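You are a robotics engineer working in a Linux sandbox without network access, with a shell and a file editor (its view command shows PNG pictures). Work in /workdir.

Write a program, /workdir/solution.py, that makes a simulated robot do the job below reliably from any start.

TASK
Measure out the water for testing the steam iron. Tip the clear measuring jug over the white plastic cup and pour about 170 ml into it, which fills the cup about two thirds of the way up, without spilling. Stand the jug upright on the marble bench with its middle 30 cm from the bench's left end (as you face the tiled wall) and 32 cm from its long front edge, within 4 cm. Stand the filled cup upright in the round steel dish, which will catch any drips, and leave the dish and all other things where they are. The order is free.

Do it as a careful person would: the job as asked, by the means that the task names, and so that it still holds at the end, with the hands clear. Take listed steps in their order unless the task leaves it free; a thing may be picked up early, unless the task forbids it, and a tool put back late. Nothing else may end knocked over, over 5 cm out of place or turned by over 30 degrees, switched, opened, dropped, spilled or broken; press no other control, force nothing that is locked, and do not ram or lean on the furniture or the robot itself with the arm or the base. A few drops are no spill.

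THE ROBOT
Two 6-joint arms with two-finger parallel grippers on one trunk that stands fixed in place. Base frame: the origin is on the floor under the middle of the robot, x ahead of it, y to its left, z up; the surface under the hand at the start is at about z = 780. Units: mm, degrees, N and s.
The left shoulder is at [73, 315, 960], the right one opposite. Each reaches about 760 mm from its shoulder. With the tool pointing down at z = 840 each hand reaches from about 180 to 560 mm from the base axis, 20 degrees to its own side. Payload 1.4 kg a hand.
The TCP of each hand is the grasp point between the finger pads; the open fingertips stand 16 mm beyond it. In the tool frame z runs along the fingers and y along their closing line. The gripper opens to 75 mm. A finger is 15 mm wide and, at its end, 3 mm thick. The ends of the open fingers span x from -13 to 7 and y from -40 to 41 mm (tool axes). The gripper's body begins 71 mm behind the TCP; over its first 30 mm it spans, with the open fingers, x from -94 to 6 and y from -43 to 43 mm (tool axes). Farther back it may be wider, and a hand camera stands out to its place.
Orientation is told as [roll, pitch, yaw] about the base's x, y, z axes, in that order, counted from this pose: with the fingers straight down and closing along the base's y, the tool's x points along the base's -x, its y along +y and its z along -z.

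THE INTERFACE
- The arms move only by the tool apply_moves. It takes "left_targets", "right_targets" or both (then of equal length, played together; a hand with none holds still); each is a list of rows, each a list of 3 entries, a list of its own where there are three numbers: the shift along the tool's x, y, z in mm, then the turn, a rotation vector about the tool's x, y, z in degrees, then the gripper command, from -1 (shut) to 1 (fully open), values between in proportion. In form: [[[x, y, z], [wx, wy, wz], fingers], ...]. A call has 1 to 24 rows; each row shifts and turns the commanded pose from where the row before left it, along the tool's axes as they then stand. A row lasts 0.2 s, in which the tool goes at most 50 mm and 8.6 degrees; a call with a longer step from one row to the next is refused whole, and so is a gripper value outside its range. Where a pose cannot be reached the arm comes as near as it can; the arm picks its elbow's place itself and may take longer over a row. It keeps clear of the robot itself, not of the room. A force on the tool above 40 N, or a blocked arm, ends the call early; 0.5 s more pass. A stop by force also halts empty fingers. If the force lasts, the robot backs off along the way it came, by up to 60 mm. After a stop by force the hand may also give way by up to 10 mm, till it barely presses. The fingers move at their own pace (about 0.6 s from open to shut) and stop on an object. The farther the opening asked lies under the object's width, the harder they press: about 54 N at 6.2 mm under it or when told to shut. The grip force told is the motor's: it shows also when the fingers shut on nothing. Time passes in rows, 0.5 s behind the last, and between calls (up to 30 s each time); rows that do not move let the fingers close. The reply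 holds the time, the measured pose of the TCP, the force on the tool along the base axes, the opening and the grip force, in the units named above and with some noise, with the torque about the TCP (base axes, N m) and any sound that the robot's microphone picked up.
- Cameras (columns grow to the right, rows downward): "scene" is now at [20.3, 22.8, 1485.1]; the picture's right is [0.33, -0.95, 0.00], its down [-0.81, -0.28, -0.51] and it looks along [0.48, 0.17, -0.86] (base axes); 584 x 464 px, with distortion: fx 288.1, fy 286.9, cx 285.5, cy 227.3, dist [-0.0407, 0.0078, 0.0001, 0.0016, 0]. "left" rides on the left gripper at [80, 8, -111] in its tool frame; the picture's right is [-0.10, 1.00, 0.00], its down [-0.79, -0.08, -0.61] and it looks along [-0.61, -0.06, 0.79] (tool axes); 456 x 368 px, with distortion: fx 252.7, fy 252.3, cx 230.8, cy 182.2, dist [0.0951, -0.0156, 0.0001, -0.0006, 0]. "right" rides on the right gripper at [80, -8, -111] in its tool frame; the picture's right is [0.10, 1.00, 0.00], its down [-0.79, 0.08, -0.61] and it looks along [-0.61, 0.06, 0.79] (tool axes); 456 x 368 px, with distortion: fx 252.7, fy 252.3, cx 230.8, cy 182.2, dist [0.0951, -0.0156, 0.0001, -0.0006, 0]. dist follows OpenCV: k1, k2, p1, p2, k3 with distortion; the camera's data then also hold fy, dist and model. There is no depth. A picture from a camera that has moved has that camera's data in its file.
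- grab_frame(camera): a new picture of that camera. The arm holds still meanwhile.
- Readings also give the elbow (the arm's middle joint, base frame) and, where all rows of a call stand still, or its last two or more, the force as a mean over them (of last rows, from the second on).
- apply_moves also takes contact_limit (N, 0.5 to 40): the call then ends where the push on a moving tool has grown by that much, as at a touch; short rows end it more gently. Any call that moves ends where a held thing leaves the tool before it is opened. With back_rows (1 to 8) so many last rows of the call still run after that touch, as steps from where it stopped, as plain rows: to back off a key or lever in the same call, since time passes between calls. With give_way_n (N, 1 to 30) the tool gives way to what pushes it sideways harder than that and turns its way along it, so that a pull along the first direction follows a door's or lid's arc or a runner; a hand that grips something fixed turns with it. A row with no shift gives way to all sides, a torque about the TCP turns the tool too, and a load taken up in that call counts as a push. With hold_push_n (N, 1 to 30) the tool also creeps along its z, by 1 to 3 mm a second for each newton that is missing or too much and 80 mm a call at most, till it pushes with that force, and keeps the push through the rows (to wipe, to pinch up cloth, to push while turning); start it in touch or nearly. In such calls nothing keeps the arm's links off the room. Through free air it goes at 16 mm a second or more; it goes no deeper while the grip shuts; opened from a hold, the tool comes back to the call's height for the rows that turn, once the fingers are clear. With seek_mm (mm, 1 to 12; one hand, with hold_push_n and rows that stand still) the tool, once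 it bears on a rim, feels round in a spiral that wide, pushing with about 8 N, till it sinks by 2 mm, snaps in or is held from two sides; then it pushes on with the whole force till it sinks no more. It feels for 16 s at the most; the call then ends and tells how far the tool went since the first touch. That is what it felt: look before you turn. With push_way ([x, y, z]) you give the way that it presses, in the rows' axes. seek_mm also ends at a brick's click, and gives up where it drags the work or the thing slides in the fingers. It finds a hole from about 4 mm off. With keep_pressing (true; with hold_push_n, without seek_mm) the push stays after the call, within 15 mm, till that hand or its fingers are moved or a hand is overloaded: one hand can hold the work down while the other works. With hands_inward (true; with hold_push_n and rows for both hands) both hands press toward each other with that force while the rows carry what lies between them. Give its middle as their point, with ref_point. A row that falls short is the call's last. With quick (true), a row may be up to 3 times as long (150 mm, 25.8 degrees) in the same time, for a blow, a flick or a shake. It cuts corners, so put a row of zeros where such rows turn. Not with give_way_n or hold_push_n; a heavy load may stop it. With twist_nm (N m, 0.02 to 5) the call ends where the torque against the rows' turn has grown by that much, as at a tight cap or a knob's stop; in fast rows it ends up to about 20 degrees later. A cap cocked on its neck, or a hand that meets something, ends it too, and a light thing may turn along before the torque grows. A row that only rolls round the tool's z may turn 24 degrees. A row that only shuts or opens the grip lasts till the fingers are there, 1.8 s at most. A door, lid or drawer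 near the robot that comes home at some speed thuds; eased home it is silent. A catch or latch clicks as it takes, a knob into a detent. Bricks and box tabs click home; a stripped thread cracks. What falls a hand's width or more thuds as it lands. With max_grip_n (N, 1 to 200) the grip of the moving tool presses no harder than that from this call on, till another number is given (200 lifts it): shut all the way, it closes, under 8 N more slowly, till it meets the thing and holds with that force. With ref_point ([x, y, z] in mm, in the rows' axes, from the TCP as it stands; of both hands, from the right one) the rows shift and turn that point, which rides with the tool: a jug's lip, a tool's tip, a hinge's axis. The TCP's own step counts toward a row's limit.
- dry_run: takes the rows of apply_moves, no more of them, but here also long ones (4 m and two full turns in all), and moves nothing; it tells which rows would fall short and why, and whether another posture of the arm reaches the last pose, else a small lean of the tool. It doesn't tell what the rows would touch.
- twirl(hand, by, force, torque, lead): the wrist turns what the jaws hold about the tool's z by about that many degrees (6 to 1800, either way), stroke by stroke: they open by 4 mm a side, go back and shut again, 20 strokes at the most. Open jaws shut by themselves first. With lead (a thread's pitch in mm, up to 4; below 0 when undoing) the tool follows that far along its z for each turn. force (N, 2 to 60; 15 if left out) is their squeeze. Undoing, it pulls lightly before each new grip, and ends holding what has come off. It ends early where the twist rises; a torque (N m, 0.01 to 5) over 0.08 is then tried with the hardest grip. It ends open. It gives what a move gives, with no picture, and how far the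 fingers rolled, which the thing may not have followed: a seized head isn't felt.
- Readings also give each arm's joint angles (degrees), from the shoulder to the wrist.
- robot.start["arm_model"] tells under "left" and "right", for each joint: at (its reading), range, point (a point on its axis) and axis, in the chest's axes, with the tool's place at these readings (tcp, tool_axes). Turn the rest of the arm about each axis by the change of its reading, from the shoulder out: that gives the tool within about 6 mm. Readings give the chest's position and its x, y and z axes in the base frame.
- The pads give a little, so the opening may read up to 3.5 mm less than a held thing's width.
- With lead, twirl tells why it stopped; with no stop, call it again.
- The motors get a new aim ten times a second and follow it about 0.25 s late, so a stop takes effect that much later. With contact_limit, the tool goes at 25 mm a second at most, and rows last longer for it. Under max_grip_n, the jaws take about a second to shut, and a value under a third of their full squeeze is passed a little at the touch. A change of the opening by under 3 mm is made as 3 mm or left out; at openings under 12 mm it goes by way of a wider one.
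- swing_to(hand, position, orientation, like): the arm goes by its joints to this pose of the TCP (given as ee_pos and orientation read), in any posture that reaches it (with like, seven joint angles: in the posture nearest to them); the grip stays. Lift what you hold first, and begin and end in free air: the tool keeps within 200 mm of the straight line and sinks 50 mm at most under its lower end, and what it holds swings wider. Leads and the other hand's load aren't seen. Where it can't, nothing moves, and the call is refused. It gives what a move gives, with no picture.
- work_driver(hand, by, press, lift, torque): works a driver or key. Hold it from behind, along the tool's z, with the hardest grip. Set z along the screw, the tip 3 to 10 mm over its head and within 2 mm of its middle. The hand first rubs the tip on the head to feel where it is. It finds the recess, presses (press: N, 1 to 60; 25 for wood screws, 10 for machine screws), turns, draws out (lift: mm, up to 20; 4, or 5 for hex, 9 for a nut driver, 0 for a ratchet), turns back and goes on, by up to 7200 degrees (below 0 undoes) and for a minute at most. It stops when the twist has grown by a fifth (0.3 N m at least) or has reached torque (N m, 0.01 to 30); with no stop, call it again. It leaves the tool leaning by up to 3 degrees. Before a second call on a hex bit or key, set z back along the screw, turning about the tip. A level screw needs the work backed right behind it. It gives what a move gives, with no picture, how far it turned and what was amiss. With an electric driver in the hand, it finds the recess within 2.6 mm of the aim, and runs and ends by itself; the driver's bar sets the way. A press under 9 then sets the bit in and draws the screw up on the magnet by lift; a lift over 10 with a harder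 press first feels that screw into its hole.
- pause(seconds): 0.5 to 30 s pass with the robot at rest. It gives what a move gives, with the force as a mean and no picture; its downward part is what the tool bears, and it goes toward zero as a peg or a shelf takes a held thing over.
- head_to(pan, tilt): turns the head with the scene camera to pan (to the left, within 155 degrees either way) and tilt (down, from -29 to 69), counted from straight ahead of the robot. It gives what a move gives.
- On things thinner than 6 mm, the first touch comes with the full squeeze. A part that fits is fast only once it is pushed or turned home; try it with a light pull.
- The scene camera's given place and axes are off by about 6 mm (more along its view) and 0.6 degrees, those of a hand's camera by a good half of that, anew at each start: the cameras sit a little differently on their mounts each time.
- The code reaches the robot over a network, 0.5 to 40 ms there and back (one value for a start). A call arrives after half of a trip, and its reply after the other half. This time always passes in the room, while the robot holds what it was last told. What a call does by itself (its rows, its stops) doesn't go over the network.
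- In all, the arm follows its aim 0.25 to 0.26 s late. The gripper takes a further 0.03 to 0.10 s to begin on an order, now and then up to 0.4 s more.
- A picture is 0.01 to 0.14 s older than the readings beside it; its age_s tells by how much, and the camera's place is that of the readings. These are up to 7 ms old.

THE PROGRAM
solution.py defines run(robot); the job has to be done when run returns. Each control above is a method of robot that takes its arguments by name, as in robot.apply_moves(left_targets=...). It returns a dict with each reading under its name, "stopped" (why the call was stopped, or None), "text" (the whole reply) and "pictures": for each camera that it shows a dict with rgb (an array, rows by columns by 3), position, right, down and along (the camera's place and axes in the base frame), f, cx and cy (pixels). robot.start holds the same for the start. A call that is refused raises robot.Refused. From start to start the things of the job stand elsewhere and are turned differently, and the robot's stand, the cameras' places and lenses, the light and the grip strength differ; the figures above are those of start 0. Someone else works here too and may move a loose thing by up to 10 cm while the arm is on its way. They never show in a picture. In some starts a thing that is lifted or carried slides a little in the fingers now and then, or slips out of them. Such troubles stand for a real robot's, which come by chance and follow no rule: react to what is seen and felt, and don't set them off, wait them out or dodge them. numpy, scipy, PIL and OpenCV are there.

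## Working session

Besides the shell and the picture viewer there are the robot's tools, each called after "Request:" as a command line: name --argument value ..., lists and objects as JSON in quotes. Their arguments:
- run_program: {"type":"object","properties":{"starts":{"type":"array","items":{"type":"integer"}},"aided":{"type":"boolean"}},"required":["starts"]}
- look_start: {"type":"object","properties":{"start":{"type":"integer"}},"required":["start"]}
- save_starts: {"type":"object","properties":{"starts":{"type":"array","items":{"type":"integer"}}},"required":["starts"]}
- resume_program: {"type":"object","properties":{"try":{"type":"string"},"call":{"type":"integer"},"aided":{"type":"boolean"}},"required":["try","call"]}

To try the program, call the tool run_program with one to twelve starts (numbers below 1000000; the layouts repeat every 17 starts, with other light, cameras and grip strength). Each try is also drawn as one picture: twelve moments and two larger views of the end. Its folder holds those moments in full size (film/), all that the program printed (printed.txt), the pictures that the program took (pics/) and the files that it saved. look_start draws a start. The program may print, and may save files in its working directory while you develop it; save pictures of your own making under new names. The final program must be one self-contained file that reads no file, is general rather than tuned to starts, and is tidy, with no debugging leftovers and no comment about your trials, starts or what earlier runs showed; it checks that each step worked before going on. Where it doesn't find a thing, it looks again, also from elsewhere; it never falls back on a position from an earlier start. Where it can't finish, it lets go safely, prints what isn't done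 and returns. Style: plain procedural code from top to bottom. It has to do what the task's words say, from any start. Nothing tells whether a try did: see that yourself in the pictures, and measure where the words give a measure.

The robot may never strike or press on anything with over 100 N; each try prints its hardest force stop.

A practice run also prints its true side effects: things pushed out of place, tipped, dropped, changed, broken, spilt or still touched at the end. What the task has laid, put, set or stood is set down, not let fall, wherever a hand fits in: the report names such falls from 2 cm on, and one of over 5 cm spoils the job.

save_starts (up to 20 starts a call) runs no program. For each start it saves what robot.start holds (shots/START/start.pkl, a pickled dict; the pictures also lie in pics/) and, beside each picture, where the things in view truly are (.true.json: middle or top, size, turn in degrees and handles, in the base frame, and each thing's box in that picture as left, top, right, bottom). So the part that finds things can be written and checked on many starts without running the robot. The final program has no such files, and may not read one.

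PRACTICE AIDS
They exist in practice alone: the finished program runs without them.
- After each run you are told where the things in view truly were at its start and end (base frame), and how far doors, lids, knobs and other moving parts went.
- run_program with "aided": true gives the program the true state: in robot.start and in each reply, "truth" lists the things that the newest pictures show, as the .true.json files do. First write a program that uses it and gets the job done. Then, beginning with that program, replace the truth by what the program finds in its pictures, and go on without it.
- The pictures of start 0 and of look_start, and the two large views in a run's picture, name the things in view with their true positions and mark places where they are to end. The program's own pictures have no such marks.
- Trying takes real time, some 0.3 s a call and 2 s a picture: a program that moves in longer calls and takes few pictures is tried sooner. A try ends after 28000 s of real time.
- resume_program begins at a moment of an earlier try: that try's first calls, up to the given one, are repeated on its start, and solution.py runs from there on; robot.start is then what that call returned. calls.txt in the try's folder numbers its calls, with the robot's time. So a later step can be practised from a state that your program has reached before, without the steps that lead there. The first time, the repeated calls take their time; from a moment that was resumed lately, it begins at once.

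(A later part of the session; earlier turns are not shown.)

```bash
cd /workdir/dev; cat core.py; cat plan.py
```

```text
import itertools

import numpy as np
import cv2
from scipy.spatial.transform import Rotation, Slerp

UP = np.array([0.0, 0.0, 1.0])
DOWNWARD = np.diag([-1.0, 1.0, -1.0])
HANDS = ('left', 'right')

# The arms: link lengths (mm), joint limits (degrees), stiffness (N m / rad) and friction (degrees).
ARM_BASE = {'left': np.array([60.0, 300.0, 960.0]), 'right': np.array([60.0, -300.0, 960.0])}
SHOULDER, UPPER_ARM, FOREARM, WRIST, HAND, HAND_OFFSET, ELBOW_ZERO = 20.0, 264.0, 252.2, 74.0, 166.3, 43.8, 13.8
JOINT_LOW = np.array([-148.0, -88.0, 2.0, -88.0, -88.0, -118.0])
JOINT_HIGH = np.array([148.0, 118.0, 175.0, 88.0, 88.0, 118.0])
STIFFNESS = np.array([80.0, 80.0, 80.0, 11.5, 11.0, 11.0])
FRICTION = np.array([0.2, 0.4, 0.3, 0.3, 0.25, 0.3])
LOAD_FRICTION = 0.2
CAMERA_IN_TOOL = {'left': np.array([80.0, 8.0, -111.0]), 'right': np.array([80.0, -8.0, -111.0])}


class Trouble(Exception):
    """A step did not work and the job cannot go on."""


# ---------------------------------------------------------------- geometry

def turn(axis, degrees):
    axis = np.asarray(axis, float)
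    return Rotation.from_rotvec(axis / np.linalg.norm(axis) * np.radians(degrees)).as_matrix()


def way(degrees):
    """The level unit vector with this heading."""
    return np.array([np.cos(np.radians(degrees)), np.sin(np.radians(degrees)), 0.0])


def heading(vector):
    return float(np.degrees(np.arctan2(vector[1], vector[0])))


def wrap(degrees):
    return (degrees + 180.0) % 360.0 - 180.0


def flat(vector):
    return float(np.hypot(vector[0], vector[1]))


def tool_axes(toward, lean):
    """The tool leaning from straight down toward a heading, its camera underneath."""
    return turn(UP, toward) @ turn([0, 1, 0], -lean) @ DOWNWARD


def ease(t):
    t = np.clip(t, 0.0, 1.0)
    return t * t * (3.0 - 2.0 * t)


# ---------------------------------------------------------------- arm model

def joints_for(hand, point, axes):
    """The joint angles for a tool pose, and the room left to the nearest limit (below 0: out of reach)."""
    along, side = axes[:, 2], axes[:, 0]
    wrist = point - HAND * along - HAND_OFFSET * side - ARM_BASE[hand]
    swing = heading(wrist)
    out, across = way(swing), way(swing + 90.0)
    pitch = np.arctan2(-along[2], along @ out)
    r, z = flat(wrist) - SHOULDER - WRIST * np.cos(pitch), wrist[2] + WRIST * np.sin(pitch)
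    span = np.hypot(r, z)
    d = np.clip(span, 30.0, UPPER_ARM + FOREARM - 1e-6)
    lift = np.arctan2(z, r) + np.arccos((UPPER_ARM ** 2 + d ** 2 - FOREARM ** 2) / (2 * UPPER_ARM * d))
    bend = np.pi - np.arccos((UPPER_ARM ** 2 + FOREARM ** 2 - d ** 2) / (2 * UPPER_ARM * FOREARM))
    unrolled = -(np.sin(pitch) * out + np.cos(pitch) * UP)
    roll = np.arctan2(np.cross(unrolled, side) @ along, unrolled @ side)
    q = np.array([swing, 90.0 - np.degrees(lift), np.degrees(bend) + ELBOW_ZERO, np.degrees(pitch + lift - bend) - ELBOW_ZERO,
                  np.degrees(np.arcsin(np.clip(along @ across, -1, 1))), np.degrees(roll)])
    return q, min(np.min(q - JOINT_LOW), np.min(JOINT_HIGH - q), (UPPER_ARM + FOREARM - span) / 2.0)


def arm_chain(hand, q):
    """The tool pose at these joint angles, and a point on each joint with its axis."""
    out, across = way(q[0]), way(q[0] + 90.0)
    lift = np.radians(90.0 - q[1])
    fore = lift - np.radians(q[2] - ELBOW_ZERO)
    pitch, side_turn, roll = np.radians(q[3] + ELBOW_ZERO) - fore, np.radians(q[4]), np.radians(q[5])
    shoulder = ARM_BASE[hand] + SHOULDER * out
    elbow = shoulder + UPPER_ARM * (np.cos(lift) * out + np.sin(lift) * UP)
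    cuff = elbow + FOREARM * (np.cos(fore) * out + np.sin(fore) * UP)
    forward, unrolled = np.cos(pitch) * out - np.sin(pitch) * UP, -(np.sin(pitch) * out + np.cos(pitch) * UP)
    wrist = cuff + WRIST * forward
    along = np.cos(side_turn) * forward + np.sin(side_turn) * across
    side = np.cos(roll) * unrolled + np.sin(roll) * np.cross(along, unrolled)
    points = np.array([ARM_BASE[hand], shoulder, elbow, cuff, wrist, wrist])
    point = wrist + HAND * along + HAND_OFFSET * side
    return point, np.column_stack([side, np.cross(along, side), along]), points, np.array([UP, across, across, across, -unrolled, along])


def sag(hand, q, weight, centre):
    """How far each joint yields to a weight whose centre is given in the tool's axes."""
    point, axes, points, joint_axes = arm_chain(hand, q)
    torque = np.sum(joint_axes * np.cross(point + axes @ centre - points, -weight * UP), axis=1) / 1000.0
    return np.degrees(torque / STIFFNESS)


# ---------------------------------------------------------------- moving

def read_pose(reading, hand):
    axes = Rotation.from_euler('xyz', reading[hand + '_orientation'], degrees=True).as_matrix() @ DOWNWARD
    return np.array(reading[hand + '_ee_pos'], float), axes


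def new_arm(robot, hand):
    """What is kept about an arm: its last reading, the pose meant, the pose commanded and what it bears."""
    pose = read_pose(robot.start, hand)
    return {'robot': robot, 'hand': hand, 'reading': robot.start, 'pose': pose, 'aim': pose, 'opening': 75.0,
            'trim': np.zeros(6), 'weight': 0.0, 'centre': np.zeros(3)}


def measured(arm):
    return read_pose(arm['reading'], arm['hand'])


def send(arm, aims, **options):
    """Play commanded poses, one a row. Gives the reason if the robot stopped early."""
    rows, reached = [], []
    point, axes = arm['aim']
    fingers = float(np.clip(arm['opening'] / 37.5 - 1.0, -1.0, 1.0))
    for next_point, next_axes in aims:
        shift, spin = next_point - point, Rotation.from_matrix(axes.T @ next_axes).as_rotvec()
        parts = int(max(np.linalg.norm(shift) / 48.0, np.degrees(np.linalg.norm(spin)) / 8.3)) + 1
        for _ in range(parts):
            rows.append([(axes.T @ shift / parts).tolist(), np.degrees(spin / parts).tolist(), fingers])
            point, axes = point + shift / parts, axes @ Rotation.from_rotvec(spin / parts).as_matrix()
            reached.append((point, axes))
    for first in range(0, len(rows), 24):
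        arm['reading'] = arm['robot'].apply_moves(**{arm['hand'] + '_targets': rows[first:first + 24]}, **options)
        arm['aim'] = reached[min(first + 24, len(rows)) - 1]
        if arm['reading']['stopped']:
            return arm['reading']['stopped']
    return None


def follow(arm, poses, weights=None, learn=True, **options):
    """Lead the tool through poses, one a row, allowing for sag and friction. Gives the reason of an early stop."""
    hand = arm['hand']
    weights = np.full(len(poses), arm['weight']) if weights is None else weights
    last = joints_for(hand, *measured(arm))[0]
    drag, aims = np.zeros(6), []
    for pose, weight in zip(poses, weights):
        q = joints_for(hand, *pose)[0]
        moving = np.abs(q - last) > 0.12
        drag[moving], last[moving] = np.sign(q - last)[moving], q[moving]
        yields = sag(hand, q, weight, arm['centre'])
        rest = q - yields + arm['trim']
        aims.append(arm_chain(hand, rest + drag * (FRICTION + LOAD_FRICTION * np.abs(yields)))[:2])
    aims += [aims[-1], arm_chain(hand, rest)[:2]]
    arm['pose'], arm['weight'] = poses[-1], weights[-1]
    stopped = send(arm, aims, **options)
    if stopped:
        arm['pose'] = measured(arm)
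        q = joints_for(hand, *arm['pose'])[0]
        arm['aim'] = arm_chain(hand, q - sag(hand, q, arm['weight'], arm['centre']))[:2]
    elif learn:
        arm['trim'] = np.clip(arm['trim'] + 0.7 * np.abs(drag) * (q - joints_for(hand, *measured(arm))[0]), -3.0, 3.0)
    return stopped


def line(start, end, speed=25.0, spin=5.0):
    """Poses on a straight line, eased at both ends; speed and spin are a row's mean step."""
    rotvec = Rotation.from_matrix(start[1].T @ end[1]).as_rotvec()
    count = int(max(np.linalg.norm(end[0] - start[0]) / speed, np.degrees(np.linalg.norm(rotvec)) / spin)) + 1
    return [(start[0] + t * (end[0] - start[0]), start[1] @ Rotation.from_rotvec(t * rotvec).as_matrix())
            for t in ease(np.arange(1, count + 1) / count)]


def arc(hand, start, end):
    """Poses on the way that the joints take when they all turn evenly."""
    first, last = joints_for(hand, *start)[0], joints_for(hand, *end)[0]
    count = int(np.abs(last - first).max() / 4.5) + 1
    return [arm_chain(hand, first + t * (last - first))[:2] for t in ease(np.arange(1, count + 1) / count)]


def settle(arm, within=2.0, tries=3):
    """Correct the pose until the readings agree with it."""
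    for _ in range(tries):
        if np.linalg.norm(measured(arm)[0] - arm['pose'][0]) < within:
            return None
        stopped = follow(arm, [arm['pose']])
        if stopped:
            return stopped
    return None


def set_fingers(arm, opening, **options):
    arm['opening'] = opening
    send(arm, [arm['aim']] * 5, **options)
    return arm['reading'][arm['hand'] + '_width']


# ---------------------------------------------------------------- planning

BENCH_Z = 780.0
CUP_HEIGHT, CUP_TOP, CUP_FOOT = 100.0, 37.0, 28.0
DISH_HEIGHT, DISH_TOP, DISH_FLOOR = 42.0, 75.0, 14.0
LIP, GRIP_POINT, JUG_CENTRE = np.array([73.5, 0.0, 145.0]), np.array([-92.0, 0.0, 72.0]), np.array([5.0, 0.0, 42.0])
JUG_LEAN, GRIP_FLEX = 70.0, 5.0
CAMERA_AXES = {'left': np.array([[-0.10, 1.0, 0.0], [-0.79, -0.08, -0.61], [-0.61, -0.06, 0.79]]),
               'right': np.array([[0.10, 1.0, 0.0], [-0.79, 0.08, -0.61], [-0.61, 0.06, 0.79]])}
# Balls (x, y, z, radius) that cover the hand, in the tool's axes, and the jug, in its own.
HAND_BALLS = np.array([[0, 0, 0, 20], [-15, 25, -35, 25], [-15, -25, -35, 25], [-19, 20, -88, 35], [-19, -20, -88, 35],
                       [-69, 20, -88, 35], [-69, -20, -88, 35], [-44, 0, -135, 46], [80, 0, -111, 18], [40, 0, -118, 14]], float)
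JUG_BALLS = np.array([[0, 0, 55, 55], [3, 0, 105, 64], [-90, 0, 50, 15]]
                     + [[*(32 * way(angle)[:2]), 15, 19] for angle in range(0, 360, 60)], float)


def jug_axes(spout, tilt):
    return turn(UP, spout) @ turn([0, 1, 0], tilt)


def holding(jug, side, flex=GRIP_FLEX):
    """The tool pose that holds the jug (foot, spout heading, tilt) by its handle; the soft pads let it hang by flex."""
    foot, spout, tilt = jug
    return foot + jug_axes(spout, tilt) @ GRIP_POINT, jug_axes(spout, tilt - flex) @ tool_axes(-90.0 * side, JUG_LEAN)


def pouring(cup, spout, tilt, near=1.0):
    """The jug with its lip over the cup, or, with near below 1, still short of it and higher."""
    lip = cup + (CUP_HEIGHT + 55.0 - 30.0 * near) * UP - (34.0 - 20.0 * near) * way(spout)
    return lip - jug_axes(spout, tilt) @ LIP, spout, tilt


def parked(hand, swing):
    return ARM_BASE[hand] + 230.0 * way(swing) + 50.0 * UP, tool_axes(swing, 25.0)


def view_pose(hand, target, bearing, elevation, distance, spot=(0.0, -0.22), roll=0.0):
    """The tool pose from which the hand's camera has the target at this spot of its picture."""
    sight = np.cos(np.radians(elevation)) * way(bearing) - np.sin(np.radians(elevation)) * UP
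    left = turn(sight, roll) @ way(bearing + 90.0)
    ray = np.array([spot[0], spot[1], 1.0]) @ CAMERA_AXES[hand]
    ray /= np.linalg.norm(ray)
    across = np.array([0.0, 1.0, 0.0]) - ray[1] * ray
    across /= np.linalg.norm(across)
    axes = np.column_stack([sight, left, np.cross(sight, left)]) @ np.array([ray, across, np.cross(ray, across)])
    return target - distance * sight - axes @ CAMERA_IN_TOOL[hand], axes


def placed(balls, point, axes):
    return np.column_stack([point + balls[:, :3] @ axes.T, balls[:, 3]])


def arm_balls(hand, pose):
    _, _, elbow, cuff, wrist, _ = arm_chain(hand, joints_for(hand, *pose)[0])[2]
    links = np.column_stack([[wrist, cuff, (elbow + 2 * cuff) / 3, (2 * elbow + cuff) / 3, elbow], [58, 50, 45, 45, 55]])
    return np.vstack([placed(HAND_BALLS, *pose), links])


def jug_balls(jug):
    return placed(JUG_BALLS, jug[0], jug_axes(jug[1], jug[2]))


def gap_between(balls, others):
    return np.min(np.linalg.norm(balls[:, None, :3] - others[:, :3], axis=2) - balls[:, None, 3] - others[:, 3])


def obstacles(scene, *names):
    """Upright cylinders (x, y, radius, top) for these things, the robot's plate and the cluttered back of the bench."""
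    sizes = {'cup': (CUP_TOP, CUP_HEIGHT), 'dish': (DISH_TOP, DISH_HEIGHT), 'jug': (62.0, LIP[2])}
    rows = [[*(scene['corner'] + 5520.0 * way(scene['depth']))[:2], 5000.0, BENCH_Z + 300.0]]
    rows += [[-20.0, y, 145.0, 895.0] for y in range(-320, 321, 80)]
    rows += [[*scene[name][:2], sizes[name][0], BENCH_Z + sizes[name][1]] for name in names]
    if 'jug' in names:
        rows.append([*(scene['jug'] + GRIP_POINT[0] * way(scene['spout']))[:2], 15.0, BENCH_Z + LIP[2]])
    return np.array(rows)


def gap_to(balls, things):
    beside = np.linalg.norm(balls[:, None, :2] - things[:, :2], axis=2) - things[:, 2]
    above = balls[:, None, 2] - things[:, 3]
    outside = np.hypot(np.maximum(beside, 0.0), np.maximum(above, 0.0))
    return np.min(outside + np.minimum(np.maximum(beside, above), 0.0) - balls[:, None, 3])


def loaded_room(pose, weight, centre):
    """The room that the left arm has with the jug, for the pose and for its command, and how far the wrist sags."""
    q, room = joints_for('left', *pose)
    yields = sag('left', q, weight, centre)
    return min(room, joints_for('left', *arm_chain('left', q - yields)[:2])[1]), abs(yields[3])


def jug_load_centre(side):
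    return tool_axes(-90.0 * side, JUG_LEAN).T @ (JUG_CENTRE - GRIP_POINT)


def plan_watch(cup, spout, side, tilt):
    """The best pose from which the right camera sees into the cup, and the jug beside it, with its merit."""
    jugs = [pouring(cup, spout, tilt - 16.0, 0.0), pouring(cup, spout, tilt + 12.0)]
    taken = np.vstack([arm_balls('left', holding(jug, side)) for jug in jugs] + [jug_balls(jug) for jug in jugs])
    ring = np.array([way(angle) for angle in range(0, 360, 45)])
    cup_points = np.vstack([cup + CUP_HEIGHT * UP + 45.0 * ring, cup + 34.0 * ring])
    jug_points = jugs[0][0] + np.vstack([58.0 * ring + 145.0 * UP, 52.0 * ring + 70.0 * UP]) @ jug_axes(*jugs[0][1:]).T
    best = (-np.inf, None)
    for ahead, elevation, distance, spot, roll in itertools.product(
            (-20, 0, 20, 40), (48, 56), (250, 290, 330), ((-0.3, -0.3), (0.0, -0.45), (0.3, -0.3)), range(-90, 91, 30)):
        pose = view_pose('right', cup + CUP_HEIGHT * UP, spout + side * (90.0 + ahead), elevation, distance, spot, roll)
        room = joints_for('right', *pose)[1]
        if room < 8.0:
            continue
        local = (np.vstack([cup_points, jug_points]) - pose[0] - pose[1] @ CAMERA_IN_TOOL['right']) @ pose[1] @ CAMERA_AXES['right'].T
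        x, y = local[:, 0] / local[:, 2], local[:, 1] / local[:, 2]
        free = (np.abs(x) < 0.8) & (y > -0.66) & (y < np.minimum(np.abs(x) - 0.19, 0.25))
        gap = gap_between(arm_balls('right', pose), taken)
        merit = (30.0 * free[:8].mean() + 10.0 * free[8:16].mean() + 10.0 * free[16:].mean() + 0.8 * min(gap - 45.0, 0.0)
                 + 0.3 * min(room - 16.0, 0.0) - distance / 20.0 + elevation / 4.0 - abs(ahead - 20.0) / 15.0)
        if gap > 22.0 and merit > best[0]:
            best = (merit, pose)
    return best


def plan_pour(scene, side, weight, tilt):
    """The spout's heading for pouring and the right hand's pose for watching it."""
    cup, options = scene['cup'], []
    for off in range(-60, 11, 5):
        spout = heading(cup - ARM_BASE['left']) + off + 90.0 * side
        jugs = [pouring(cup, spout, tilt - 16.0, 0.0), pouring(cup, spout, tilt), pouring(cup, spout, tilt + 12.0)]
        rooms, sags = zip(*[loaded_room(holding(jug, side), weight, jug_load_centre(side)) for jug in jugs])
        gap = min(gap_to(np.vstack([arm_balls('left', holding(jug, side)), jug_balls(jug)]), obstacles(scene, 'dish')) for jug in jugs)
        if min(rooms) > 4.0 and gap > 5.0:
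            options.append((2.0 * min(min(rooms) - 16.0, 0.0) + min(gap - 25.0, 0.0) - 4.0 * sags[0], spout))
    best = (-np.inf, None, None)
    for merit, spout in sorted(options, reverse=True):
        if merit + 41.0 > best[0]:
            sight, pose = plan_watch(cup, spout, side, tilt)
            best = max(best, (merit + sight, spout, pose), key=lambda plan: plan[0])
    if best[2] is None:
        raise Trouble('the cup stands where the jug cannot be tipped over it')
    return best[1:]


def plan_carry(start, end, side, weight, things, other_arm):
    """Tool poses that take the jug from start to end on the lowest clear way; the wrist swings about the arm's base."""
    ends = []
    for jug in (start, end):
        grip, toward = holding(jug, side)[0], jug[1] - 90.0 * side
        reach = grip - 140.0 * way(toward) - ARM_BASE['left']
        ends.append(np.array([heading(reach), flat(reach), grip[2], wrap(toward - heading(reach))]))
    best = (-np.inf, None)
    for level, bulge in itertools.product((30.0, 80.0, 135.0), (0.0, 35.0, -35.0, -70.0)):
        jugs = []
        for t in np.linspace(0.0, 1.0, 31):
            along = ease((t - 0.05) / 0.9)
            swing, reach, height, off = ends[0] + along * (ends[1] - ends[0])
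            grip = ARM_BASE['left'] + (reach + bulge * np.sin(np.pi * along)) * way(swing) + 140.0 * way(swing + off)
            grip[2] = height + max(BENCH_Z + GRIP_POINT[2] + level - height, 0.0) * ease(t / 0.25) * ease((1.0 - t) / 0.25)
            spout, tilt = swing + off + 90.0 * side, start[2] * (1.0 - ease(t / 0.4)) + end[2] * ease((t - 0.6) / 0.4)
            jugs.append((grip - jug_axes(spout, tilt) @ GRIP_POINT, spout, tilt))
        room = min(loaded_room(holding(jug, side), weight, jug_load_centre(side))[0] for jug in jugs[2:-2:2])
        balls = np.vstack([np.vstack([arm_balls('left', holding(jug, side)), jug_balls(jug)]) for jug in jugs[5:-5:2]])
        gap = min(gap_to(balls, things), gap_between(balls, other_arm))
        merit = min(gap, 30.0) + 2.0 * min(room, 10.0) - level / 12.0 - abs(bulge) / 35.0
        if merit > best[0]:
            best = (merit, thinned([holding(jug, side) for jug in jugs]), gap, room, level, bulge, min(j[0][2]-48*np.sin(np.radians(j[2])) for j in jugs)-780)
    return best[1:]


def thinned(poses, step=38.0, spin=7.0):
    """A path's poses after the first, spaced evenly and as widely as a row allows."""
    points, turns = np.array([pose[0] for pose in poses]), Rotation.from_matrix([pose[1] for pose in poses])
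    lengths = np.maximum(np.linalg.norm(np.diff(points, axis=0), axis=1) / step, np.degrees((turns[1:] * turns[:-1].inv()).magnitude()) / spin)
    marks = np.concatenate([[0.0], np.cumsum(lengths + 1e-6)])
    picks = np.linspace(0.0, marks[-1], int(marks[-1]) + 2)[1:]
    return list(zip(np.column_stack([np.interp(picks, marks, column) for column in points.T]), Slerp(marks, turns)(picks).as_matrix()))


def plan_stand(scene, side, weight):
    """The jug standing at its place, turned so that the arm reaches it easily and the hand can draw back."""
    options = []
    for off in range(-60, 61, 5):
        spout = heading(scene['goal'] - ARM_BASE['left']) + off + 90.0 * side
        jug = (scene['goal'] + 6.0 * way(spout), spout, 0.0)
        pose = holding(jug, side)
        back = pose[0] - 70.0 * way(spout - 90.0 * side), pose[1]
        room, yields = loaded_room((pose[0] + 30.0 * UP, pose[1]), weight, jug_load_centre(side))
        gap = gap_to(np.vstack([arm_balls('left', pose), arm_balls('left', back)]), obstacles(scene, 'cup', 'dish'))
        options.append((min(room, joints_for('left', *back)[1], 20.0) + min(gap, 35.0) - 0.5 * yields, jug, room, gap, off))
    return max(options, key=lambda option: option[0])[1:]


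def cup_pose(foot, toward, lean, back=0.0):
    """The right tool pose that holds the cup by its sides, or that stands back from there."""
    return foot + 55.0 * UP - (4.0 + back) * way(toward), tool_axes(toward, lean)


def plan_cup(scene):
    """The lean of the right tool, and its headings for taking the cup and for standing it in the dish."""
    plans = []
    for lean in (66.0, 58.0):
        merits, headings = [], []
        for foot, others in ((scene['cup'], ('jug', 'dish')), (scene['dish'] + DISH_FLOOR * UP, ('jug',))):
            options = []
            for off in range(-70, 71, 5):
                toward = heading(foot - ARM_BASE['right']) + off
                poses = [cup_pose(foot + rise * UP, toward, lean, back) for back, rise in ((0, 0), (0, 60), (70, 0), (70, 60))]
                room = min(joints_for('right', *pose)[1] for pose in poses)
                gap = gap_to(np.vstack([arm_balls('right', pose) for pose in poses]), obstacles(scene, *others))
                options.append((min(room, 14.0) - 14.0 + 0.7 * min(gap - 25.0, 0.0) - abs(off) / 25.0, toward, off, room, gap))
            merits.append(max(options)[0])
            headings.append(max(options)[1:])
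        plans.append((min(merits) + lean / 2.0, lean, *headings))
    return max(plans)[1:]
```

```bash
cd /workdir/dev; cat see.py
```

```text
# ---------------------------------------------------------------- seeing

JUG_FOOT, JUG_TOP, JUG_WALL, JUG_FLOOR = 48.1, 58.7, 1.8, 4.0
SPOUT_REACH, SPOUT_WIDTH, USUAL_LEVEL = 12.0, 17.5, 80.0
HANDLE_LINE = np.vstack([[[-60.0, 131.5], [-68.0, 131.5], [-75.7, 131.5], [-82.6, 130.2], [-88.8, 126.1], [-92.9, 119.9]],
                         np.linspace([-94.2, 113.0], [-91.5, 32.0], 10)])
HANDLE_THICK, HANDLE_WIDE, HANDLE_ROUND = 4.8, 10.0, 3.0
RANDOM = np.random.default_rng(0)
# Corners of a finger (from its inner face) and of the gripper's body, in the tool's axes.
FINGER = np.array([[8.2, 25.0, -62.0], [3.7, 7.0, -4.0], [3.7, 3.7, 17.0], [-14.2, 1.0, 14.0], [-34.0, -1.3, -38.0], [5.0, 0.0, -70.0], [5.0, 27.0, -70.0]])
GRIPPER_BODY = np.array([[x, y, z] for x, z in ((10.0, -66.0), (30.0, -85.0)) for y in (-45.0, 45.0)])


def study(picture):
    """A picture without its distortion, as maps of lightness, of tint toward teal and of edge directions, from blurred to sharp."""
    lens = np.array([[picture['f'], 0.0, picture['cx']], [0.0, picture['fy'], picture['cy']], [0.0, 0.0, 1.0]])
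    maps = cv2.initUndistortRectifyMap(lens, np.array(picture['dist'], float), None, lens, picture['rgb'].shape[1::-1], cv2.CV_32FC1)
    logs = np.log(cv2.GaussianBlur(picture['rgb'].astype(np.float32), (0, 0), 0.6) + 12.0)
    inside = cv2.erode(cv2.remap(np.ones_like(logs[..., 0]), *maps, cv2.INTER_NEAREST), np.ones((3, 3)))
    logs = cv2.remap(logs, *maps, cv2.INTER_LINEAR, borderMode=cv2.BORDER_REPLICATE)
    gx, gy = cv2.Sobel(logs, -1, 1, 0) / 8.0, cv2.Sobel(logs, -1, 0, 1) / 8.0
    xx, xy, yy = (gx * gx).mean(axis=2), (gx * gy).mean(axis=2), (gy * gy).mean(axis=2)
    usual = xx + yy + cv2.GaussianBlur(xx + yy, (0, 0), 2.0) + 15.0 * np.percentile((xx + yy)[inside > 0], 25) + 0.004 ** 2
    edges = np.dstack([1.5 * (yy - xx) / usual, -3.0 * xy / usual, inside]) * inside[..., None]
    return {'position': np.array(picture['position'], float), 'lens': lens @ np.array([picture['right'], picture['down'], picture['along']]),
            'edges': [cv2.GaussianBlur(edges, (0, 0), blur) for blur in (3.0, 1.6, 0.6)],
            'light': logs.mean(axis=2), 'teal': logs[..., 1:].mean(axis=2) - logs[..., 0]}


def project(picture, points):
    """The pixels (column, row) of points in the base frame."""
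    points = np.asarray(points, np.float32)
    camera = np.column_stack([picture['lens'], -picture['lens'] @ picture['position']])
    return cv2.perspectiveTransform(points.reshape(-1, 1, 3), camera).reshape(*points.shape[:-1], 2)


def sample(image, pixels, outside=0.0):
    return cv2.remap(image, pixels, None, cv2.INTER_LINEAR, borderValue=(outside,) * 4)


def circle(radius, height, first=0.0, last=360.0, count=36):
    angles = np.radians(np.linspace(first, last, count + 1))
    return np.column_stack([radius * np.cos(angles), radius * np.sin(angles), height + 0.0 * angles])


def pieces_of(curves):
    return np.concatenate([np.stack([curve[:-1], curve[1:]], axis=1) for curve in curves])


def flanks(foot, top, height, eye, count):
    """The two sides of a tapered vessel as the eye sees them, and the near arc of its foot."""
    spread = np.degrees(np.arccos(np.clip((foot + (top - foot) * eye[2] / height) / flat(eye), -1.0, 1.0)))
    first, last = heading(eye) - spread, heading(eye) + spread
    sides = [np.linspace(foot * way(angle), top * way(angle) + height * UP, count + 1) for angle in (first, last)]
    return sides + [circle(foot, 0.5, first, last, count)]


def jug_radius(height):
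    return JUG_FOOT + (JUG_TOP - JUG_FOOT) * height / LIP[2]


# Each outline is a list of curves in the thing's own axes, as seen from an eye given in those axes.

def cup_outline(eye):
    return [circle(CUP_TOP - 0.8, CUP_HEIGHT)] + flanks(CUP_FOOT, CUP_TOP, CUP_HEIGHT - 3.0, eye, 10)


def dish_outline(eye):
    return [circle(DISH_TOP - 1.0, DISH_HEIGHT - 3.5), circle(63.5, DISH_FLOOR, heading(eye) + 80.0, heading(eye) + 280.0, 20)]


def body_outline(eye):
    return [circle(JUG_TOP, LIP[2], count=60)] + flanks(JUG_FOOT, JUG_TOP, LIP[2], eye, 16)


def water_outline(eye, level):
    """The edge of the water in the upright jug; from below, the water itself bends the far half out of place."""
    half = 180.0 if eye[2] > level else 72.0
    return [circle(jug_radius(level) - JUG_WALL, level, heading(eye) - half, heading(eye) + half, int(half / 5.0))]


def jug_outline(eye):
    spout = SPOUT_REACH * np.exp(-(np.linspace(-180.0, 180.0, 61) / SPOUT_WIDTH) ** 2)
    centre = np.insert(HANDLE_LINE, 1, 0.0, axis=1)
    along = np.gradient(centre, axis=0)
    outward, normal = [v / np.linalg.norm(v, axis=1, keepdims=True) for v in (np.cross(along, [0.0, 1.0, 0.0]), np.cross(along, eye - centre))]
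    offset = (HANDLE_ROUND * normal + (HANDLE_THICK - HANDLE_ROUND) * np.sign(np.sum(normal * outward, axis=1, keepdims=True)) * outward
              + (HANDLE_WIDE - HANDLE_ROUND) * np.sign(normal * [0.0, 1.0, 0.0]))
    floor = [circle(JUG_FOOT - 2.4, JUG_FLOOR, heading(eye) - 70.0, heading(eye) + 70.0, 12)] if eye[2] < USUAL_LEVEL else []
    return [circle(JUG_TOP + spout, LIP[2], -180.0, 180.0, 60), centre + offset, centre - offset] + body_outline(eye)[1:] + floor


def agreement(picture, pieces, sharpness):
    """How well placed pieces of outline lie along the picture's edges, from -1 to 1, and the share of them that is in view."""
    ends = project(picture, pieces)
    dx, dy = np.moveaxis(ends[..., 1, :] - ends[..., 0, :], -1, 0)
    edges = sample(picture['edges'][sharpness], (ends[..., 0, :] + ends[..., 1, :]) / 2.0)
    along = (edges[..., 0] * (dx * dx - dy * dy) + edges[..., 1] * 2.0 * dx * dy) / (dx * dx + dy * dy + 1e-9)
    return along.mean(axis=1), edges[..., 2].mean(axis=1)


def fit(picture, outline, foot, axes, spread, level=None, rounds=18, count=240):
    """The pose near the given one at which an outline lies best on the picture's edges, found by narrowing random tries.

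    spread holds what may be expected of the shifts (mm) and turns (degrees) in the base frame, and of the jug's water level.
    """
    random, middle = RANDOM, np.array([0.0, 0.0, 60.0])
    mean, scatter = np.zeros(7), np.eye(7)
    for step in range(rounds + 1):
        tries = np.vstack([mean, random.multivariate_normal(mean, scatter, count * (step < rounds))])
        changes = tries * spread
        turned = Rotation.from_rotvec(changes[:, 3:6], degrees=True).as_matrix() @ axes
        feet = foot + axes @ middle + changes[:, :3] - turned @ middle
        eye = (picture['position'] - feet[0]) @ turned[0]
        water = water_outline(eye, level) if level else []
        pieces = pieces_of(outline(eye) + water)
        pieces = (pieces.reshape(-1, 3) @ turned.transpose(0, 2, 1) + feet[:, None]).reshape(len(feet), -1, 2, 3)
        if level:
            pieces[:, 1 - len(water[0]):] += (turned[:, :, 2] * changes[:, 6:])[:, None, None]
        scores, shown = agreement(picture, pieces, min(3 * step // rounds, 2))
        best = tries[np.argsort(0.002 * np.sum(tries ** 2, axis=1) - scores)[:count // 8]]
        mean, scatter = best.mean(axis=0), 0.3 * scatter + 0.7 * (best - mean).T @ (best - mean) / len(best)
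    return {'foot': feet[0], 'axes': turned[0], 'level': level and level + changes[0, 6], 'score': scores[0] / max(shown[0], 0.55)}


def best_of(fits):
    return max(fits, key=lambda found: found['score'])


def fit_handle(picture, body):
    """The fit of the whole jug, from a fit of its round body and a search for its handle and spout."""
    turns = [body['axes'] @ turn(UP, angle) for angle in range(0, 360, 3)]
    pieces = [pieces_of(jug_outline((picture['position'] - body['foot']) @ axes)) @ axes.T + body['foot'] for axes in turns]
    scores = agreement(picture, np.array(pieces), 1)[0]
    peaks = [k for k in np.argsort(-scores) if scores[k] >= max(scores[k - 1], scores[(k + 1) % len(scores)])]
    return best_of([fit(picture, jug_outline, body['foot'], turns[k], [3, 3, 3, 1.5, 1.5, 3, 2], body['level'], 12, 160) for k in peaks[:3]])


def hand_picture(arm):
    """A picture of the hand's camera. Open fingers tell where the camera truly sits; the gripper's own edges are blotted out."""
    hand = arm['hand']
    reply = arm['robot'].grab_frame(camera=hand)
    return hand_view(reply['pictures'][hand], read_pose(arm['reading'], hand), arm['reading'][hand + '_width'])


def hand_view(picture, pose, width):
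    picture = study(picture)
    fingers = [(FINGER + [0.0, width / 2.0, 0.0]) * [1.0, side, 1.0] for side in (1.0, -1.0)]
    if width > 30.0:
        edges = [np.linspace(finger[k], finger[k + 1], 9) for finger in fingers for k in (0, 1, 3)]
        found = fit(picture, lambda eye: edges, *pose, [2.5, 2.5, 2.5, 0, 0, 0, 0], None, 12, 160)
        if found['score'] > 0.45:
            picture['position'] = picture['position'] + pose[0] - found['foot']
        picture['fingers'] = found['score'], (found['foot'] - pose[0]) @ pose[1]
    free = np.ones(picture['light'].shape, np.float32)
    for corners in fingers + [GRIPPER_BODY]:
        cv2.fillConvexPoly(free, cv2.convexHull(project(picture, pose[0] + corners @ pose[1].T).astype(np.int32)), 0.0)
    picture['edges'] = [edges * cv2.erode(free, np.ones((7, 7)))[..., None] for edges in picture['edges']]
    return picture


def find_bench(picture):
    """The bench's front left corner and the heading of its depth, where two long edges of the light top meet; None if unsure."""
    cell, half = 5.0, 260
    x, y = np.meshgrid(*[cell * np.arange(-half, half + 1)] * 2, indexing='ij')
    plan = sample(picture['light'], project(picture, np.dstack([x, y, np.full(x.shape, BENCH_Z)])), np.nan)
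    brightest, best, bench = np.nanpercentile(plan, 95), 0.5, None
    for depth in np.arange(-80.0, 80.1, 1.0):
        turned = cv2.warpAffine(plan, cv2.getRotationMatrix2D((half, half), -depth, 1.0), plan.shape, borderValue=np.nan)
        light = np.clip((turned - brightest + 1.1) / 0.4, 0.0, 1.0)
        front = np.clip((np.roll(turned, -1, 0) - np.roll(turned, 1, 0)) / 0.25, -1.0, 1.0) * np.roll(light, -2, 0)
        end = np.clip((np.roll(turned, 1, 1) - np.roll(turned, -1, 1)) / 0.25, -1.0, 1.0) * np.roll(light, 2, 1)
        front = cv2.blur(np.nan_to_num(front), (160, 1), anchor=(159, 0), borderType=cv2.BORDER_CONSTANT)
        end = cv2.blur(np.nan_to_num(end), (1, 140), anchor=(0, 0), borderType=cv2.BORDER_CONSTANT)
        scores = (np.maximum(front, 0.0) * np.maximum(end, 0.0))[half:]
        ahead, aside = np.unravel_index(np.argmax(scores), scores.shape)
        if scores[ahead, aside] > best:
            best, bench = scores[ahead, aside], (cell * (ahead * way(depth) + (aside - half) * way(depth + 90.0)) + BENCH_Z * UP, depth)
    return bench


def likeness(picture, name, feet, turned):
    """From 0 to 1: whether the jug's water, the inside of the cup or the wall of the dish is as dark and tinted as it should be."""
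    part, beside, light, teal = {
        'jug': (circle(40.0, USUAL_LEVEL), circle(72.0, USUAL_LEVEL), -0.27, 0.04),
        'cup': (circle(34.0, 78.0, 130.0, 230.0), np.vstack([circle(48.0, CUP_HEIGHT, 70.0, 290.0), circle(42.0, 0.0, -110.0, 110.0)]), -0.27, -0.06),
        'dish': (circle(69.0, 26.0, 100.0, 260.0), circle(50.0, DISH_FLOOR), -0.8, -0.08)}[name]
    part, beside = [project(picture, ring[::2] @ turned.transpose(0, 2, 1) + feet[:, None]) for ring in (part, beside)]
    shares = [(np.median(sample(picture[kind], part), axis=1) - np.percentile(sample(picture[kind], beside), rank, axis=1)) / usual
              for kind, rank, usual in (('light', 70, light), ('teal', 50, teal))]
    return np.prod(np.interp(shares, [0.0, 0.5, 1.8, 2.6], [0.0, 1.0, 1.0, 0.0]), axis=0)


def scan(picture, name, places):
    """The best fit of the jug, the cup or the dish standing at one of these places; None if it isn't seen there."""
    outline, level, enough = {'jug': (body_outline, USUAL_LEVEL, 0.35), 'cup': (cup_outline, None, 0.36), 'dish': (dish_outline, None, 0.5)}[name]
    eyes = picture['position'] - places
    turned = Rotation.from_euler('z', np.arctan2(eyes[:, 1], eyes[:, 0])[:, None]).as_matrix()
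    alike = likeness(picture, name, places, turned)
    kept = np.argsort(-alike)[:1500]
    pieces = pieces_of(outline(np.array([np.median(np.hypot(eyes[kept, 0], eyes[kept, 1])), 0.0, eyes[0, 2]])))
    scores = alike[kept] * agreement(picture, pieces @ turned[kept].transpose(0, 2, 1)[:, None] + places[kept, None, None], 1)[0]
    fits = []
    for _ in range(3):
        best = kept[np.argmax(scores)]
        found = fit(picture, outline, places[best], turned[best], [5, 5, 1.5, 0, 0, 0, 8], level, 9, 120)
        fits.append(dict(found, score=found['score'] * likeness(picture, name, found['foot'][None], turned[best][None])[0]))
        scores[np.linalg.norm(places[kept] - places[best], axis=1) < 25.0] = -1.0
    return best_of(fits) if best_of(fits)['score'] > enough else None
```

```bash
cd /workdir/dev; cat a4.py; cat dbg.py; cat vis.py; cat lay.py; cat s1.py; cat mont.py
```

```text
def park(arm, swing):
    p, R = arm['pose']
    follow(arm, line((p, R), (np.array([p[0], p[1], max(p[2], 985.)]), R), 30) + [])
    follow(arm, arc(arm['hand'], arm['pose'], parked(arm['hand'], swing)))
def run(robot):
    try: job(robot)
    finally: save_log()
def truth_scene():
    J = TRUTH['measuring jug']; S = {}
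    S['spout'] = wrap(J['yaw'] + 180); S['jug'] = np.array(J['handles'][0]) + 93 * way(S['spout']); S['jug'][2] = 780
    S['cup'] = np.array([*TRUTH['plastic cup']['centre'][:2], 780.]); S['dish'] = np.array([*TRUTH['steel parts dish']['centre'][:2], 780.])
    B = TRUTH.get('marble bench top', {'top': [389., 615., 780.], 'yaw': -45}); d = S['depth'] = B['yaw'] + 90
    S['corner'] = np.array(B['top']) - 430 * way(d) - 390 * way(d - 90); S['goal'] = S['corner'] + 320 * way(d) + 300 * way(d - 90)
    return S
def raised(pose, h): return pose[0] + h * UP, pose[1]
def bear(arm, pose, weight=None, learn=True):
    hand = arm['hand']
    if weight is not None: arm['weight'] = weight
    q = joints_for(hand, *pose)[0]
    step = q - joints_for(hand, *measured(arm))[0]
    moving = np.abs(step) > 0.12
    drag = arm.setdefault('drag', np.zeros(6)); drag[moving] = np.sign(step)[moving]
    yields = sag(hand, q, arm['weight'], arm['centre'])
    arm['pose'], arm['aim'] = pose, arm_chain(hand, q - yields + arm['trim'] + drag * (FRICTION + LOAD_FRICTION * np.abs(yields)))[:2]
    t0 = arm['reading']['clock']
    arm['reading'] = arm['robot'].swing_to(hand=hand, position=arm['aim'][0].tolist(), like=arm['reading'][hand + '_joint angles'],
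        orientation=Rotation.from_matrix(arm['aim'][1] @ DOWNWARD).as_euler('xyz', degrees=True).tolist())
    err = q - joints_for(hand, *measured(arm))[0]
    if learn: arm['trim'] = np.clip(arm['trim'] + 0.5 * moving * err, -3, 3)
    print('dt %.1f' % (arm['reading']['clock'] - t0), 'step', step, 'err', err, 'e', measured(arm)[0] - pose[0], (arm['reading']['stopped'] or '')[:60])
    return arm['reading']['stopped']
def job(robot):
    arms = {h: new_arm(robot, h) for h in HANDS}; L, Rr = arms['left'], arms['right']
    for t in robot.start['truth']: TRUTH[t['name']] = t
    pan = robot.start['head pan, tilt'][0]
    park(L, 80 if pan < 40 else 20); park(Rr, -75)
    snap(arms, 'scene', 'survey'); S = truth_scene()
    az = heading(S['jug'] - ARM_BASE['left'])
    follow(L, arc('left', L['pose'], view_pose('left', S['jug'] + 80 * UP, az, 52, 290, (0, -0.42))))
    snap(arms, 'left', 'over'); S = truth_scene()
    s = 1 if wrap(S['spout'] - heading(S['jug'] - 92 * way(S['spout']) - ARM_BASE['left'])) > 0 else -1
    t = S['spout'] - 90 * s
    G = holding((S['jug'], S['spout'], 0), s, 0)
    back = lambda d: (G[0] - d * way(t), G[1])
    L['opening'] = 38
    follow(L, arc('left', L['pose'], raised(back(80), 110)))
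    follow(L, line(L['pose'], back(80), 15)); settle(L); snap(arms, 'left', 'pre80')
    follow(L, line(L['pose'], back(38), 10)); settle(L); snap(arms, 'left', 'pre38')
    follow(L, line(L['pose'], G, 6)); settle(L); snap(arms, 'left', 'pre0')
    w = set_fingers(L, 0); rep(L, 'grip'); snap(arms, 'left', 'gripped')
    if not 8 < w < 13: return
    L['centre'] = jug_load_centre(s); S = truth_scene()
    a, watch = plan_pour(S, s, 7, 48)
    Rr['opening'] = 4
    follow(Rr, arc('right', Rr['pose'], watch)); snap(arms, 'right', 'cup empty'); snap(arms, 'scene', 'cup empty')
    ready = pouring(S['cup'], a, 30, 0)
    start = (S['jug'] + 30 * UP, S['spout'], 0)
    path = plan_carry(start, ready, s, 7, obstacles(S, 'cup', 'dish'), arm_balls('right', watch))
    lift = [holding((S['jug'] + h * UP, S['spout'], 0), s, f) for h, f in ((0, 2.5), (8, 5), (30, 5))]
    print('carry', len(path[0]), np.array(path[1:]))
    for p, w in zip(lift, (3.5, 7, 7)): bear(L, p, w, learn=False)
    bear(L, lift[-1])
    for p in path[0][1::3][:-1] + path[0][-1:]: bear(L, p)
    def shots(tag):
        snap(arms, 'scene', tag); snap(arms, 'right', tag)
        J = TRUTH['measuring jug']; print('    ', tag, J['yaw'], round(wrap(a + 180)), J['tilt'], np.array(J['handles'][0]) - L['pose'][0] - 8 * jug_axes(a, 32)[:, 2])
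    bear(L, L['pose']); shots('ready')
    for b, n in ((32, .5), (33, 1), (33.5, 1), (34, 1), (34.5, 1), (35, 1), (35.5, 1), (36, 1)): bear(L, holding(pouring(S['cup'], a, b, n), s))
    shots('near')
    bear(L, holding(ready, s))
    follow(Rr, arc('right', Rr['pose'], parked('right', -75)))
    stand = plan_stand(S, s, 7)[0]
    path = plan_carry(ready, (stand[0] + 30 * UP, stand[1], 0), s, 7, obstacles(S, 'cup', 'dish'), arm_balls('right', Rr['pose']))
    for p in path[0][1::3][:-1] + path[0][-1:]: bear(L, p)
    for h, f, w in ((12, 5, 7), (0, 5, 7), (0, 2.5, 3.5), (0, 0, 0)):
        L['trim'] *= w / 7
        bear(L, holding((stand[0] + h * UP, stand[1], 0), s, f), w, learn=False)
    rep(L, 'stood'); snap(arms, 'left', 'stood')
    set_fingers(L, 38); rep(L, 'opened'); snap(arms, 'left', 'opened')
    G = L['pose']; t = stand[1] - 90 * s
    follow(L, line(G, back(60), 10) + line(back(60), raised(back(70), 130), 20))
    park(L, 80 if pan < 40 else 20); snap(arms, 'scene', 'jug stood'); S = truth_scene()
    print('jug off', S['jug'] - stand[0], wrap(S['spout'] - stand[1]))
    lean, take, put = plan_cup(S); take, put = take[0], put[0]
    Rr['opening'] = 75
    follow(Rr, arc('right', Rr['pose'], raised(cup_pose(S['cup'], take, lean, 80), 100)))
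    follow(Rr, line(Rr['pose'], cup_pose(S['cup'], take, lean, 80), 15)); settle(Rr); snap(arms, 'right', 'cup80'); S = truth_scene()
    for d in (45, 20, 0):
        follow(Rr, line(Rr['pose'], cup_pose(S['cup'], take, lean, d), 6)); settle(Rr); snap(arms, 'right', 'cup%d' % d)
    def cup(tag):
        snap(arms, 'scene', tag); c = TRUTH['plastic cup']; p = measured(Rr)[0]
        print('    ', tag, 'cup-tcp', (np.array(c['centre']) - p) @ turn(UP, heading(Rr['pose'][1][:, 2])), 'tilt', c['tilt'], 'w', Rr['reading']['right_width'], Rr['reading']['right_gripper_force'], Rr['reading']['stopped'])
    cup('open')
    set_fingers(Rr, 0, max_grip_n=12); cup('shut'); snap(arms, 'right', 'cup shut')
    follow(Rr, line(Rr['pose'], cup_pose(S['cup'] + 65 * UP, take, lean), 10)); cup('lifted')
    follow(Rr, arc('right', Rr['pose'], cup_pose(S['dish'] + 65 * UP, put, lean))); settle(Rr); cup('over dish'); snap(arms, 'right', 'over dish'); S = truth_scene()
    follow(Rr, line(Rr['pose'], cup_pose(S['dish'] + 11 * UP, put, lean), 6)); cup('down')
    set_fingers(Rr, 75); cup('let go')
    follow(Rr, line(Rr['pose'], cup_pose(S['dish'] + 22 * UP, put, lean, 60), 8) )
    follow(Rr, line(Rr['pose'], cup_pose(S['dish'] + 130 * UP, put, lean, 70), 20)); park(Rr, -75)
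    snap(arms, 'scene', 'end'); S = truth_scene(); print('cup in dish', S['cup'] - S['dish'], TRUTH['plastic cup']['foot_top_z'], TRUTH['plastic cup']['tilt'])

import pickle
np.set_printoptions(precision=1, suppress=True, linewidth=200)
LOG, TRUTH = [], {}
def snap(arms, camera, tag=''):
    g = arms['left']['robot'].grab_frame(camera=camera)
    LOG.append(dict(pic=g['pictures'][camera], cam=camera, tag=tag, truth=g.get('truth'),
                    arms={h: dict(r={k: v for k, v in a['reading'].items() if k.startswith(h) or k == 'clock'}, pose=a['pose'], aim=a['aim'], weight=a['weight']) for h, a in arms.items()}))
    for t in g.get('truth') or []: TRUTH[t['name']] = t
    return g['pictures'][camera]
def save_log():
    pickle.dump(LOG, open('log.pkl', 'wb'))
def rep(arm, tag):
    h = arm['hand']; p, R = measured(arm); r = arm['reading']
    print('%5.1f' % r['clock'], h[0], tag, p, 'e', p - arm['pose'][0], np.degrees(Rotation.from_matrix(R @ arm['pose'][1].T).as_rotvec()), 'lag', joints_for(h, *arm['aim'])[0] - joints_for(h, p, R)[0], 'w', r[h + '_width'], (r['stopped'] or '')[:50])
import builtins
def print(*a, **k):
    with open('dbg.txt', 'a') as f: builtins.print(*a, file=f, **k)
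exec(open('/workdir/dev/vis0.py').read()); exec(open('/workdir/dev/see.py').read()); import time
def draw(pic, kind, f, sc=2, col=(255, 0, 0), im=None):
    if im is None: im = cv2.resize(pic['rgb'], None, fx=sc, fy=sc, interpolation=cv2.INTER_CUBIC)
    P = pieces_of(kind((pic['position'] - f['foot']) @ f['axes']) + (water_outline((pic['position'] - f['foot']) @ f['axes'], f['level']) if f.get('level') else [])).mean(1) @ f['axes'].T + f['foot']
    for u in project(pic, P): cv2.circle(im, (int(round(u[0] * sc + sc / 2 - .5)), int(round(u[1] * sc + sc / 2 - .5))), 1, col, -1)
    return im
def crop(im, pic, P, half, sc=2):
    u = project(pic, P) * sc; return cv2.getRectSubPix(im, (2 * half, 2 * half), (float(int(u[0])) + .5, float(int(u[1])) + .5))
def bystart(pat): return sorted(logs(pat), key=lambda k: int(k[0].split('start')[1]))
def true_jug(e, log):
    for ee in log[:[id(y) for y in log].index(id(e)) + 1][::-1]:
        for t in ee['truth'] or []:
            if 'jug' in t['name']:
                sp = t['yaw'] + 180; ax = jug_axes(sp, t['tilt'])
                return np.array(t['handles'][0]) - ax @ [-93, 0, 80], sp, t['tilt']
def rv(A, B): return Rotation.from_matrix(A @ B.T).as_rotvec(degrees=True)

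def hv(e):
    r = e['arms'][e['cam']]['r']; return hand_view(e['pic'], read_pose(r, e['cam']), r[e['cam'] + '_width'])

_study = study
def study(pic):
    p = _study(pic); K = np.array([[pic['f'], 0.0, pic['cx']], [0.0, pic['fy'], pic['cy']], [0.0, 0.0, 1.0]])
    p['rgb'] = cv2.undistort(pic['rgb'], K, np.array(pic['dist'], float)); return p
for f in ('core','plan'): exec(open('/workdir/dev/%s.py'%f).read())
np.set_printoptions(precision=1, suppress=True, linewidth=200)
LAY=[(513,380,-144,418,80,484,-141),(568,210,-138,414,42,514,-225),(471,197,102,566,-99,762,-167),(465,337,-130,479,64,439,-106),(542,297,-71,526,62,412,-232),(535,290,-82,482,39,393,-173),(473,254,49,383,-127,412,-332),(514,200,-80,469,2,442,-240),(527,253,99,451,-69,444,-238),(574,79,118,578,-133,744,-231),(453,272,-94,415,98,364,-211),(422,161,-162,415,-47,509,-297),(512,399,133,427,83,434,-165),(127,587,131,277,202,456,149),(532,253,37,430,71,406,-160),(428,267,118,473,-24,430,-216),(600,232,-157,582,80,465,-233)]
TOPS=[(760,160),(810,110),(778,226),(710,160),(710,160),(710,110),(710,10),(710,110),(810,10),(778,226),(660,160),(760,60),(760,160),None,(760,160),(710,160),(760,160)]
def layout(i):
    l=LAY[i]; d=45. if i in(2,9,13) else 0.
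    corner=np.array([-191,587,780.]) if i==13 else np.array([*TOPS[i],780.])-430*way(d)-390*way(d-90)
    return dict(corner=corner,depth=d,goal=corner+320*way(d)+300*way(d-90),cup=np.array([l[3],l[4],780.]),dish=np.array([l[5],l[6],780.]),jug=np.array([l[0],l[1],780.])-12.5*way(l[2]),spout=wrap(l[2]+180.))
def park(arm, swing):
    p, R = arm['pose']
    follow(arm, line((p, R), (np.array([p[0], p[1], max(p[2], 985.)]), R), 30) + [])
    follow(arm, arc(arm['hand'], arm['pose'], parked(arm['hand'], swing)))
def run(robot):
    try:
        arms = {h: new_arm(robot, h) for h in HANDS}; L, Rr = arms['left'], arms['right']
        pan, tilt = robot.start['head pan, tilt']
        print(pan, tilt)
        park(L, 80 if pan < 40 else 20); park(Rr, -75)
        snap(arms, 'scene', 'survey')
        for p, t in ((pan + 25, 55), (pan - 25, 55), (pan, 45)):
            robot.head_to(pan=p, tilt=t); snap(arms, 'scene', 'head %d %d' % (p, t))
    finally: save_log()
import sys, pickle, glob, numpy as np, cv2
exec(open('/workdir/dev/core.py').read()); exec(open('/workdir/dev/oldcam.py').read())
# usage: mont.py RUN|- CAM "tagprefix,.." cols scale [crop y0:y1,x0:x1 | @name:half]
run = sys.argv[1]
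f = sorted(glob.glob('/workdir/runs/*/log.pkl'))[-1] if run == '-' else glob.glob('/workdir/runs/%s*/log.pkl' % run)[0]
log = pickle.load(open(f, 'rb'))
cam, tags, cols, sc = sys.argv[2], sys.argv[3].split(','), int(sys.argv[4]), float(sys.argv[5])
ims = []
for i, e in enumerate(log):
    if cam != '*' and e['cam'] not in cam: continue
    if not any(e['tag'].startswith(t) or t == str(i) for t in tags): continue
    im = e['pic']['rgb'][..., ::-1]
    if len(sys.argv) > 6:
        c = sys.argv[6]
        if c[0] == '@':
            name, half = c[1:].split(':'); half = int(half)
            cs = [t['centre'] for ee in log[:i + 1] for t in ee['truth'] or [] if name in t['name']]
            u = project(e['pic'], np.array(cs[-1]) + (UP * 40 if 'cup' in name else 0)); b = [int(u[0]), int(u[1])] * 2
            im = cv2.getRectSubPix(np.ascontiguousarray(im), (2 * half, 2 * half), ((b[0] + b[2]) // 2 + .5, (b[1] + b[3]) // 2 + .5))
        else:
            (y0, y1), (x0, x1) = [map(int, p.split(':')) for p in c.split(',')]
            im = im[y0:y1, x0:x1]
    if e['cam'] != 'scene': im = im[::-1, ::-1]
    im = cv2.resize(im, None, fx=sc, fy=sc, interpolation=cv2.INTER_CUBIC)
    cv2.putText(im, '%d %s' % (i, e['tag']), (3, 14), 0, .5, (0, 255, 255), 1)
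    ims.append(im)
H = max(i.shape[0] for i in ims); W = max(i.shape[1] for i in ims)
ims = [np.pad(i, ((0, H - i.shape[0]), (0, W - i.shape[1]), (0, 0))) for i in ims]
while len(ims) % cols: ims.append(ims[0] * 0)
cv2.imwrite('/tmp/m.png', np.vstack([np.hstack(ims[i:i + cols]) for i in range(0, len(ims), cols)]))
print(f, len(log), len(ims))
```

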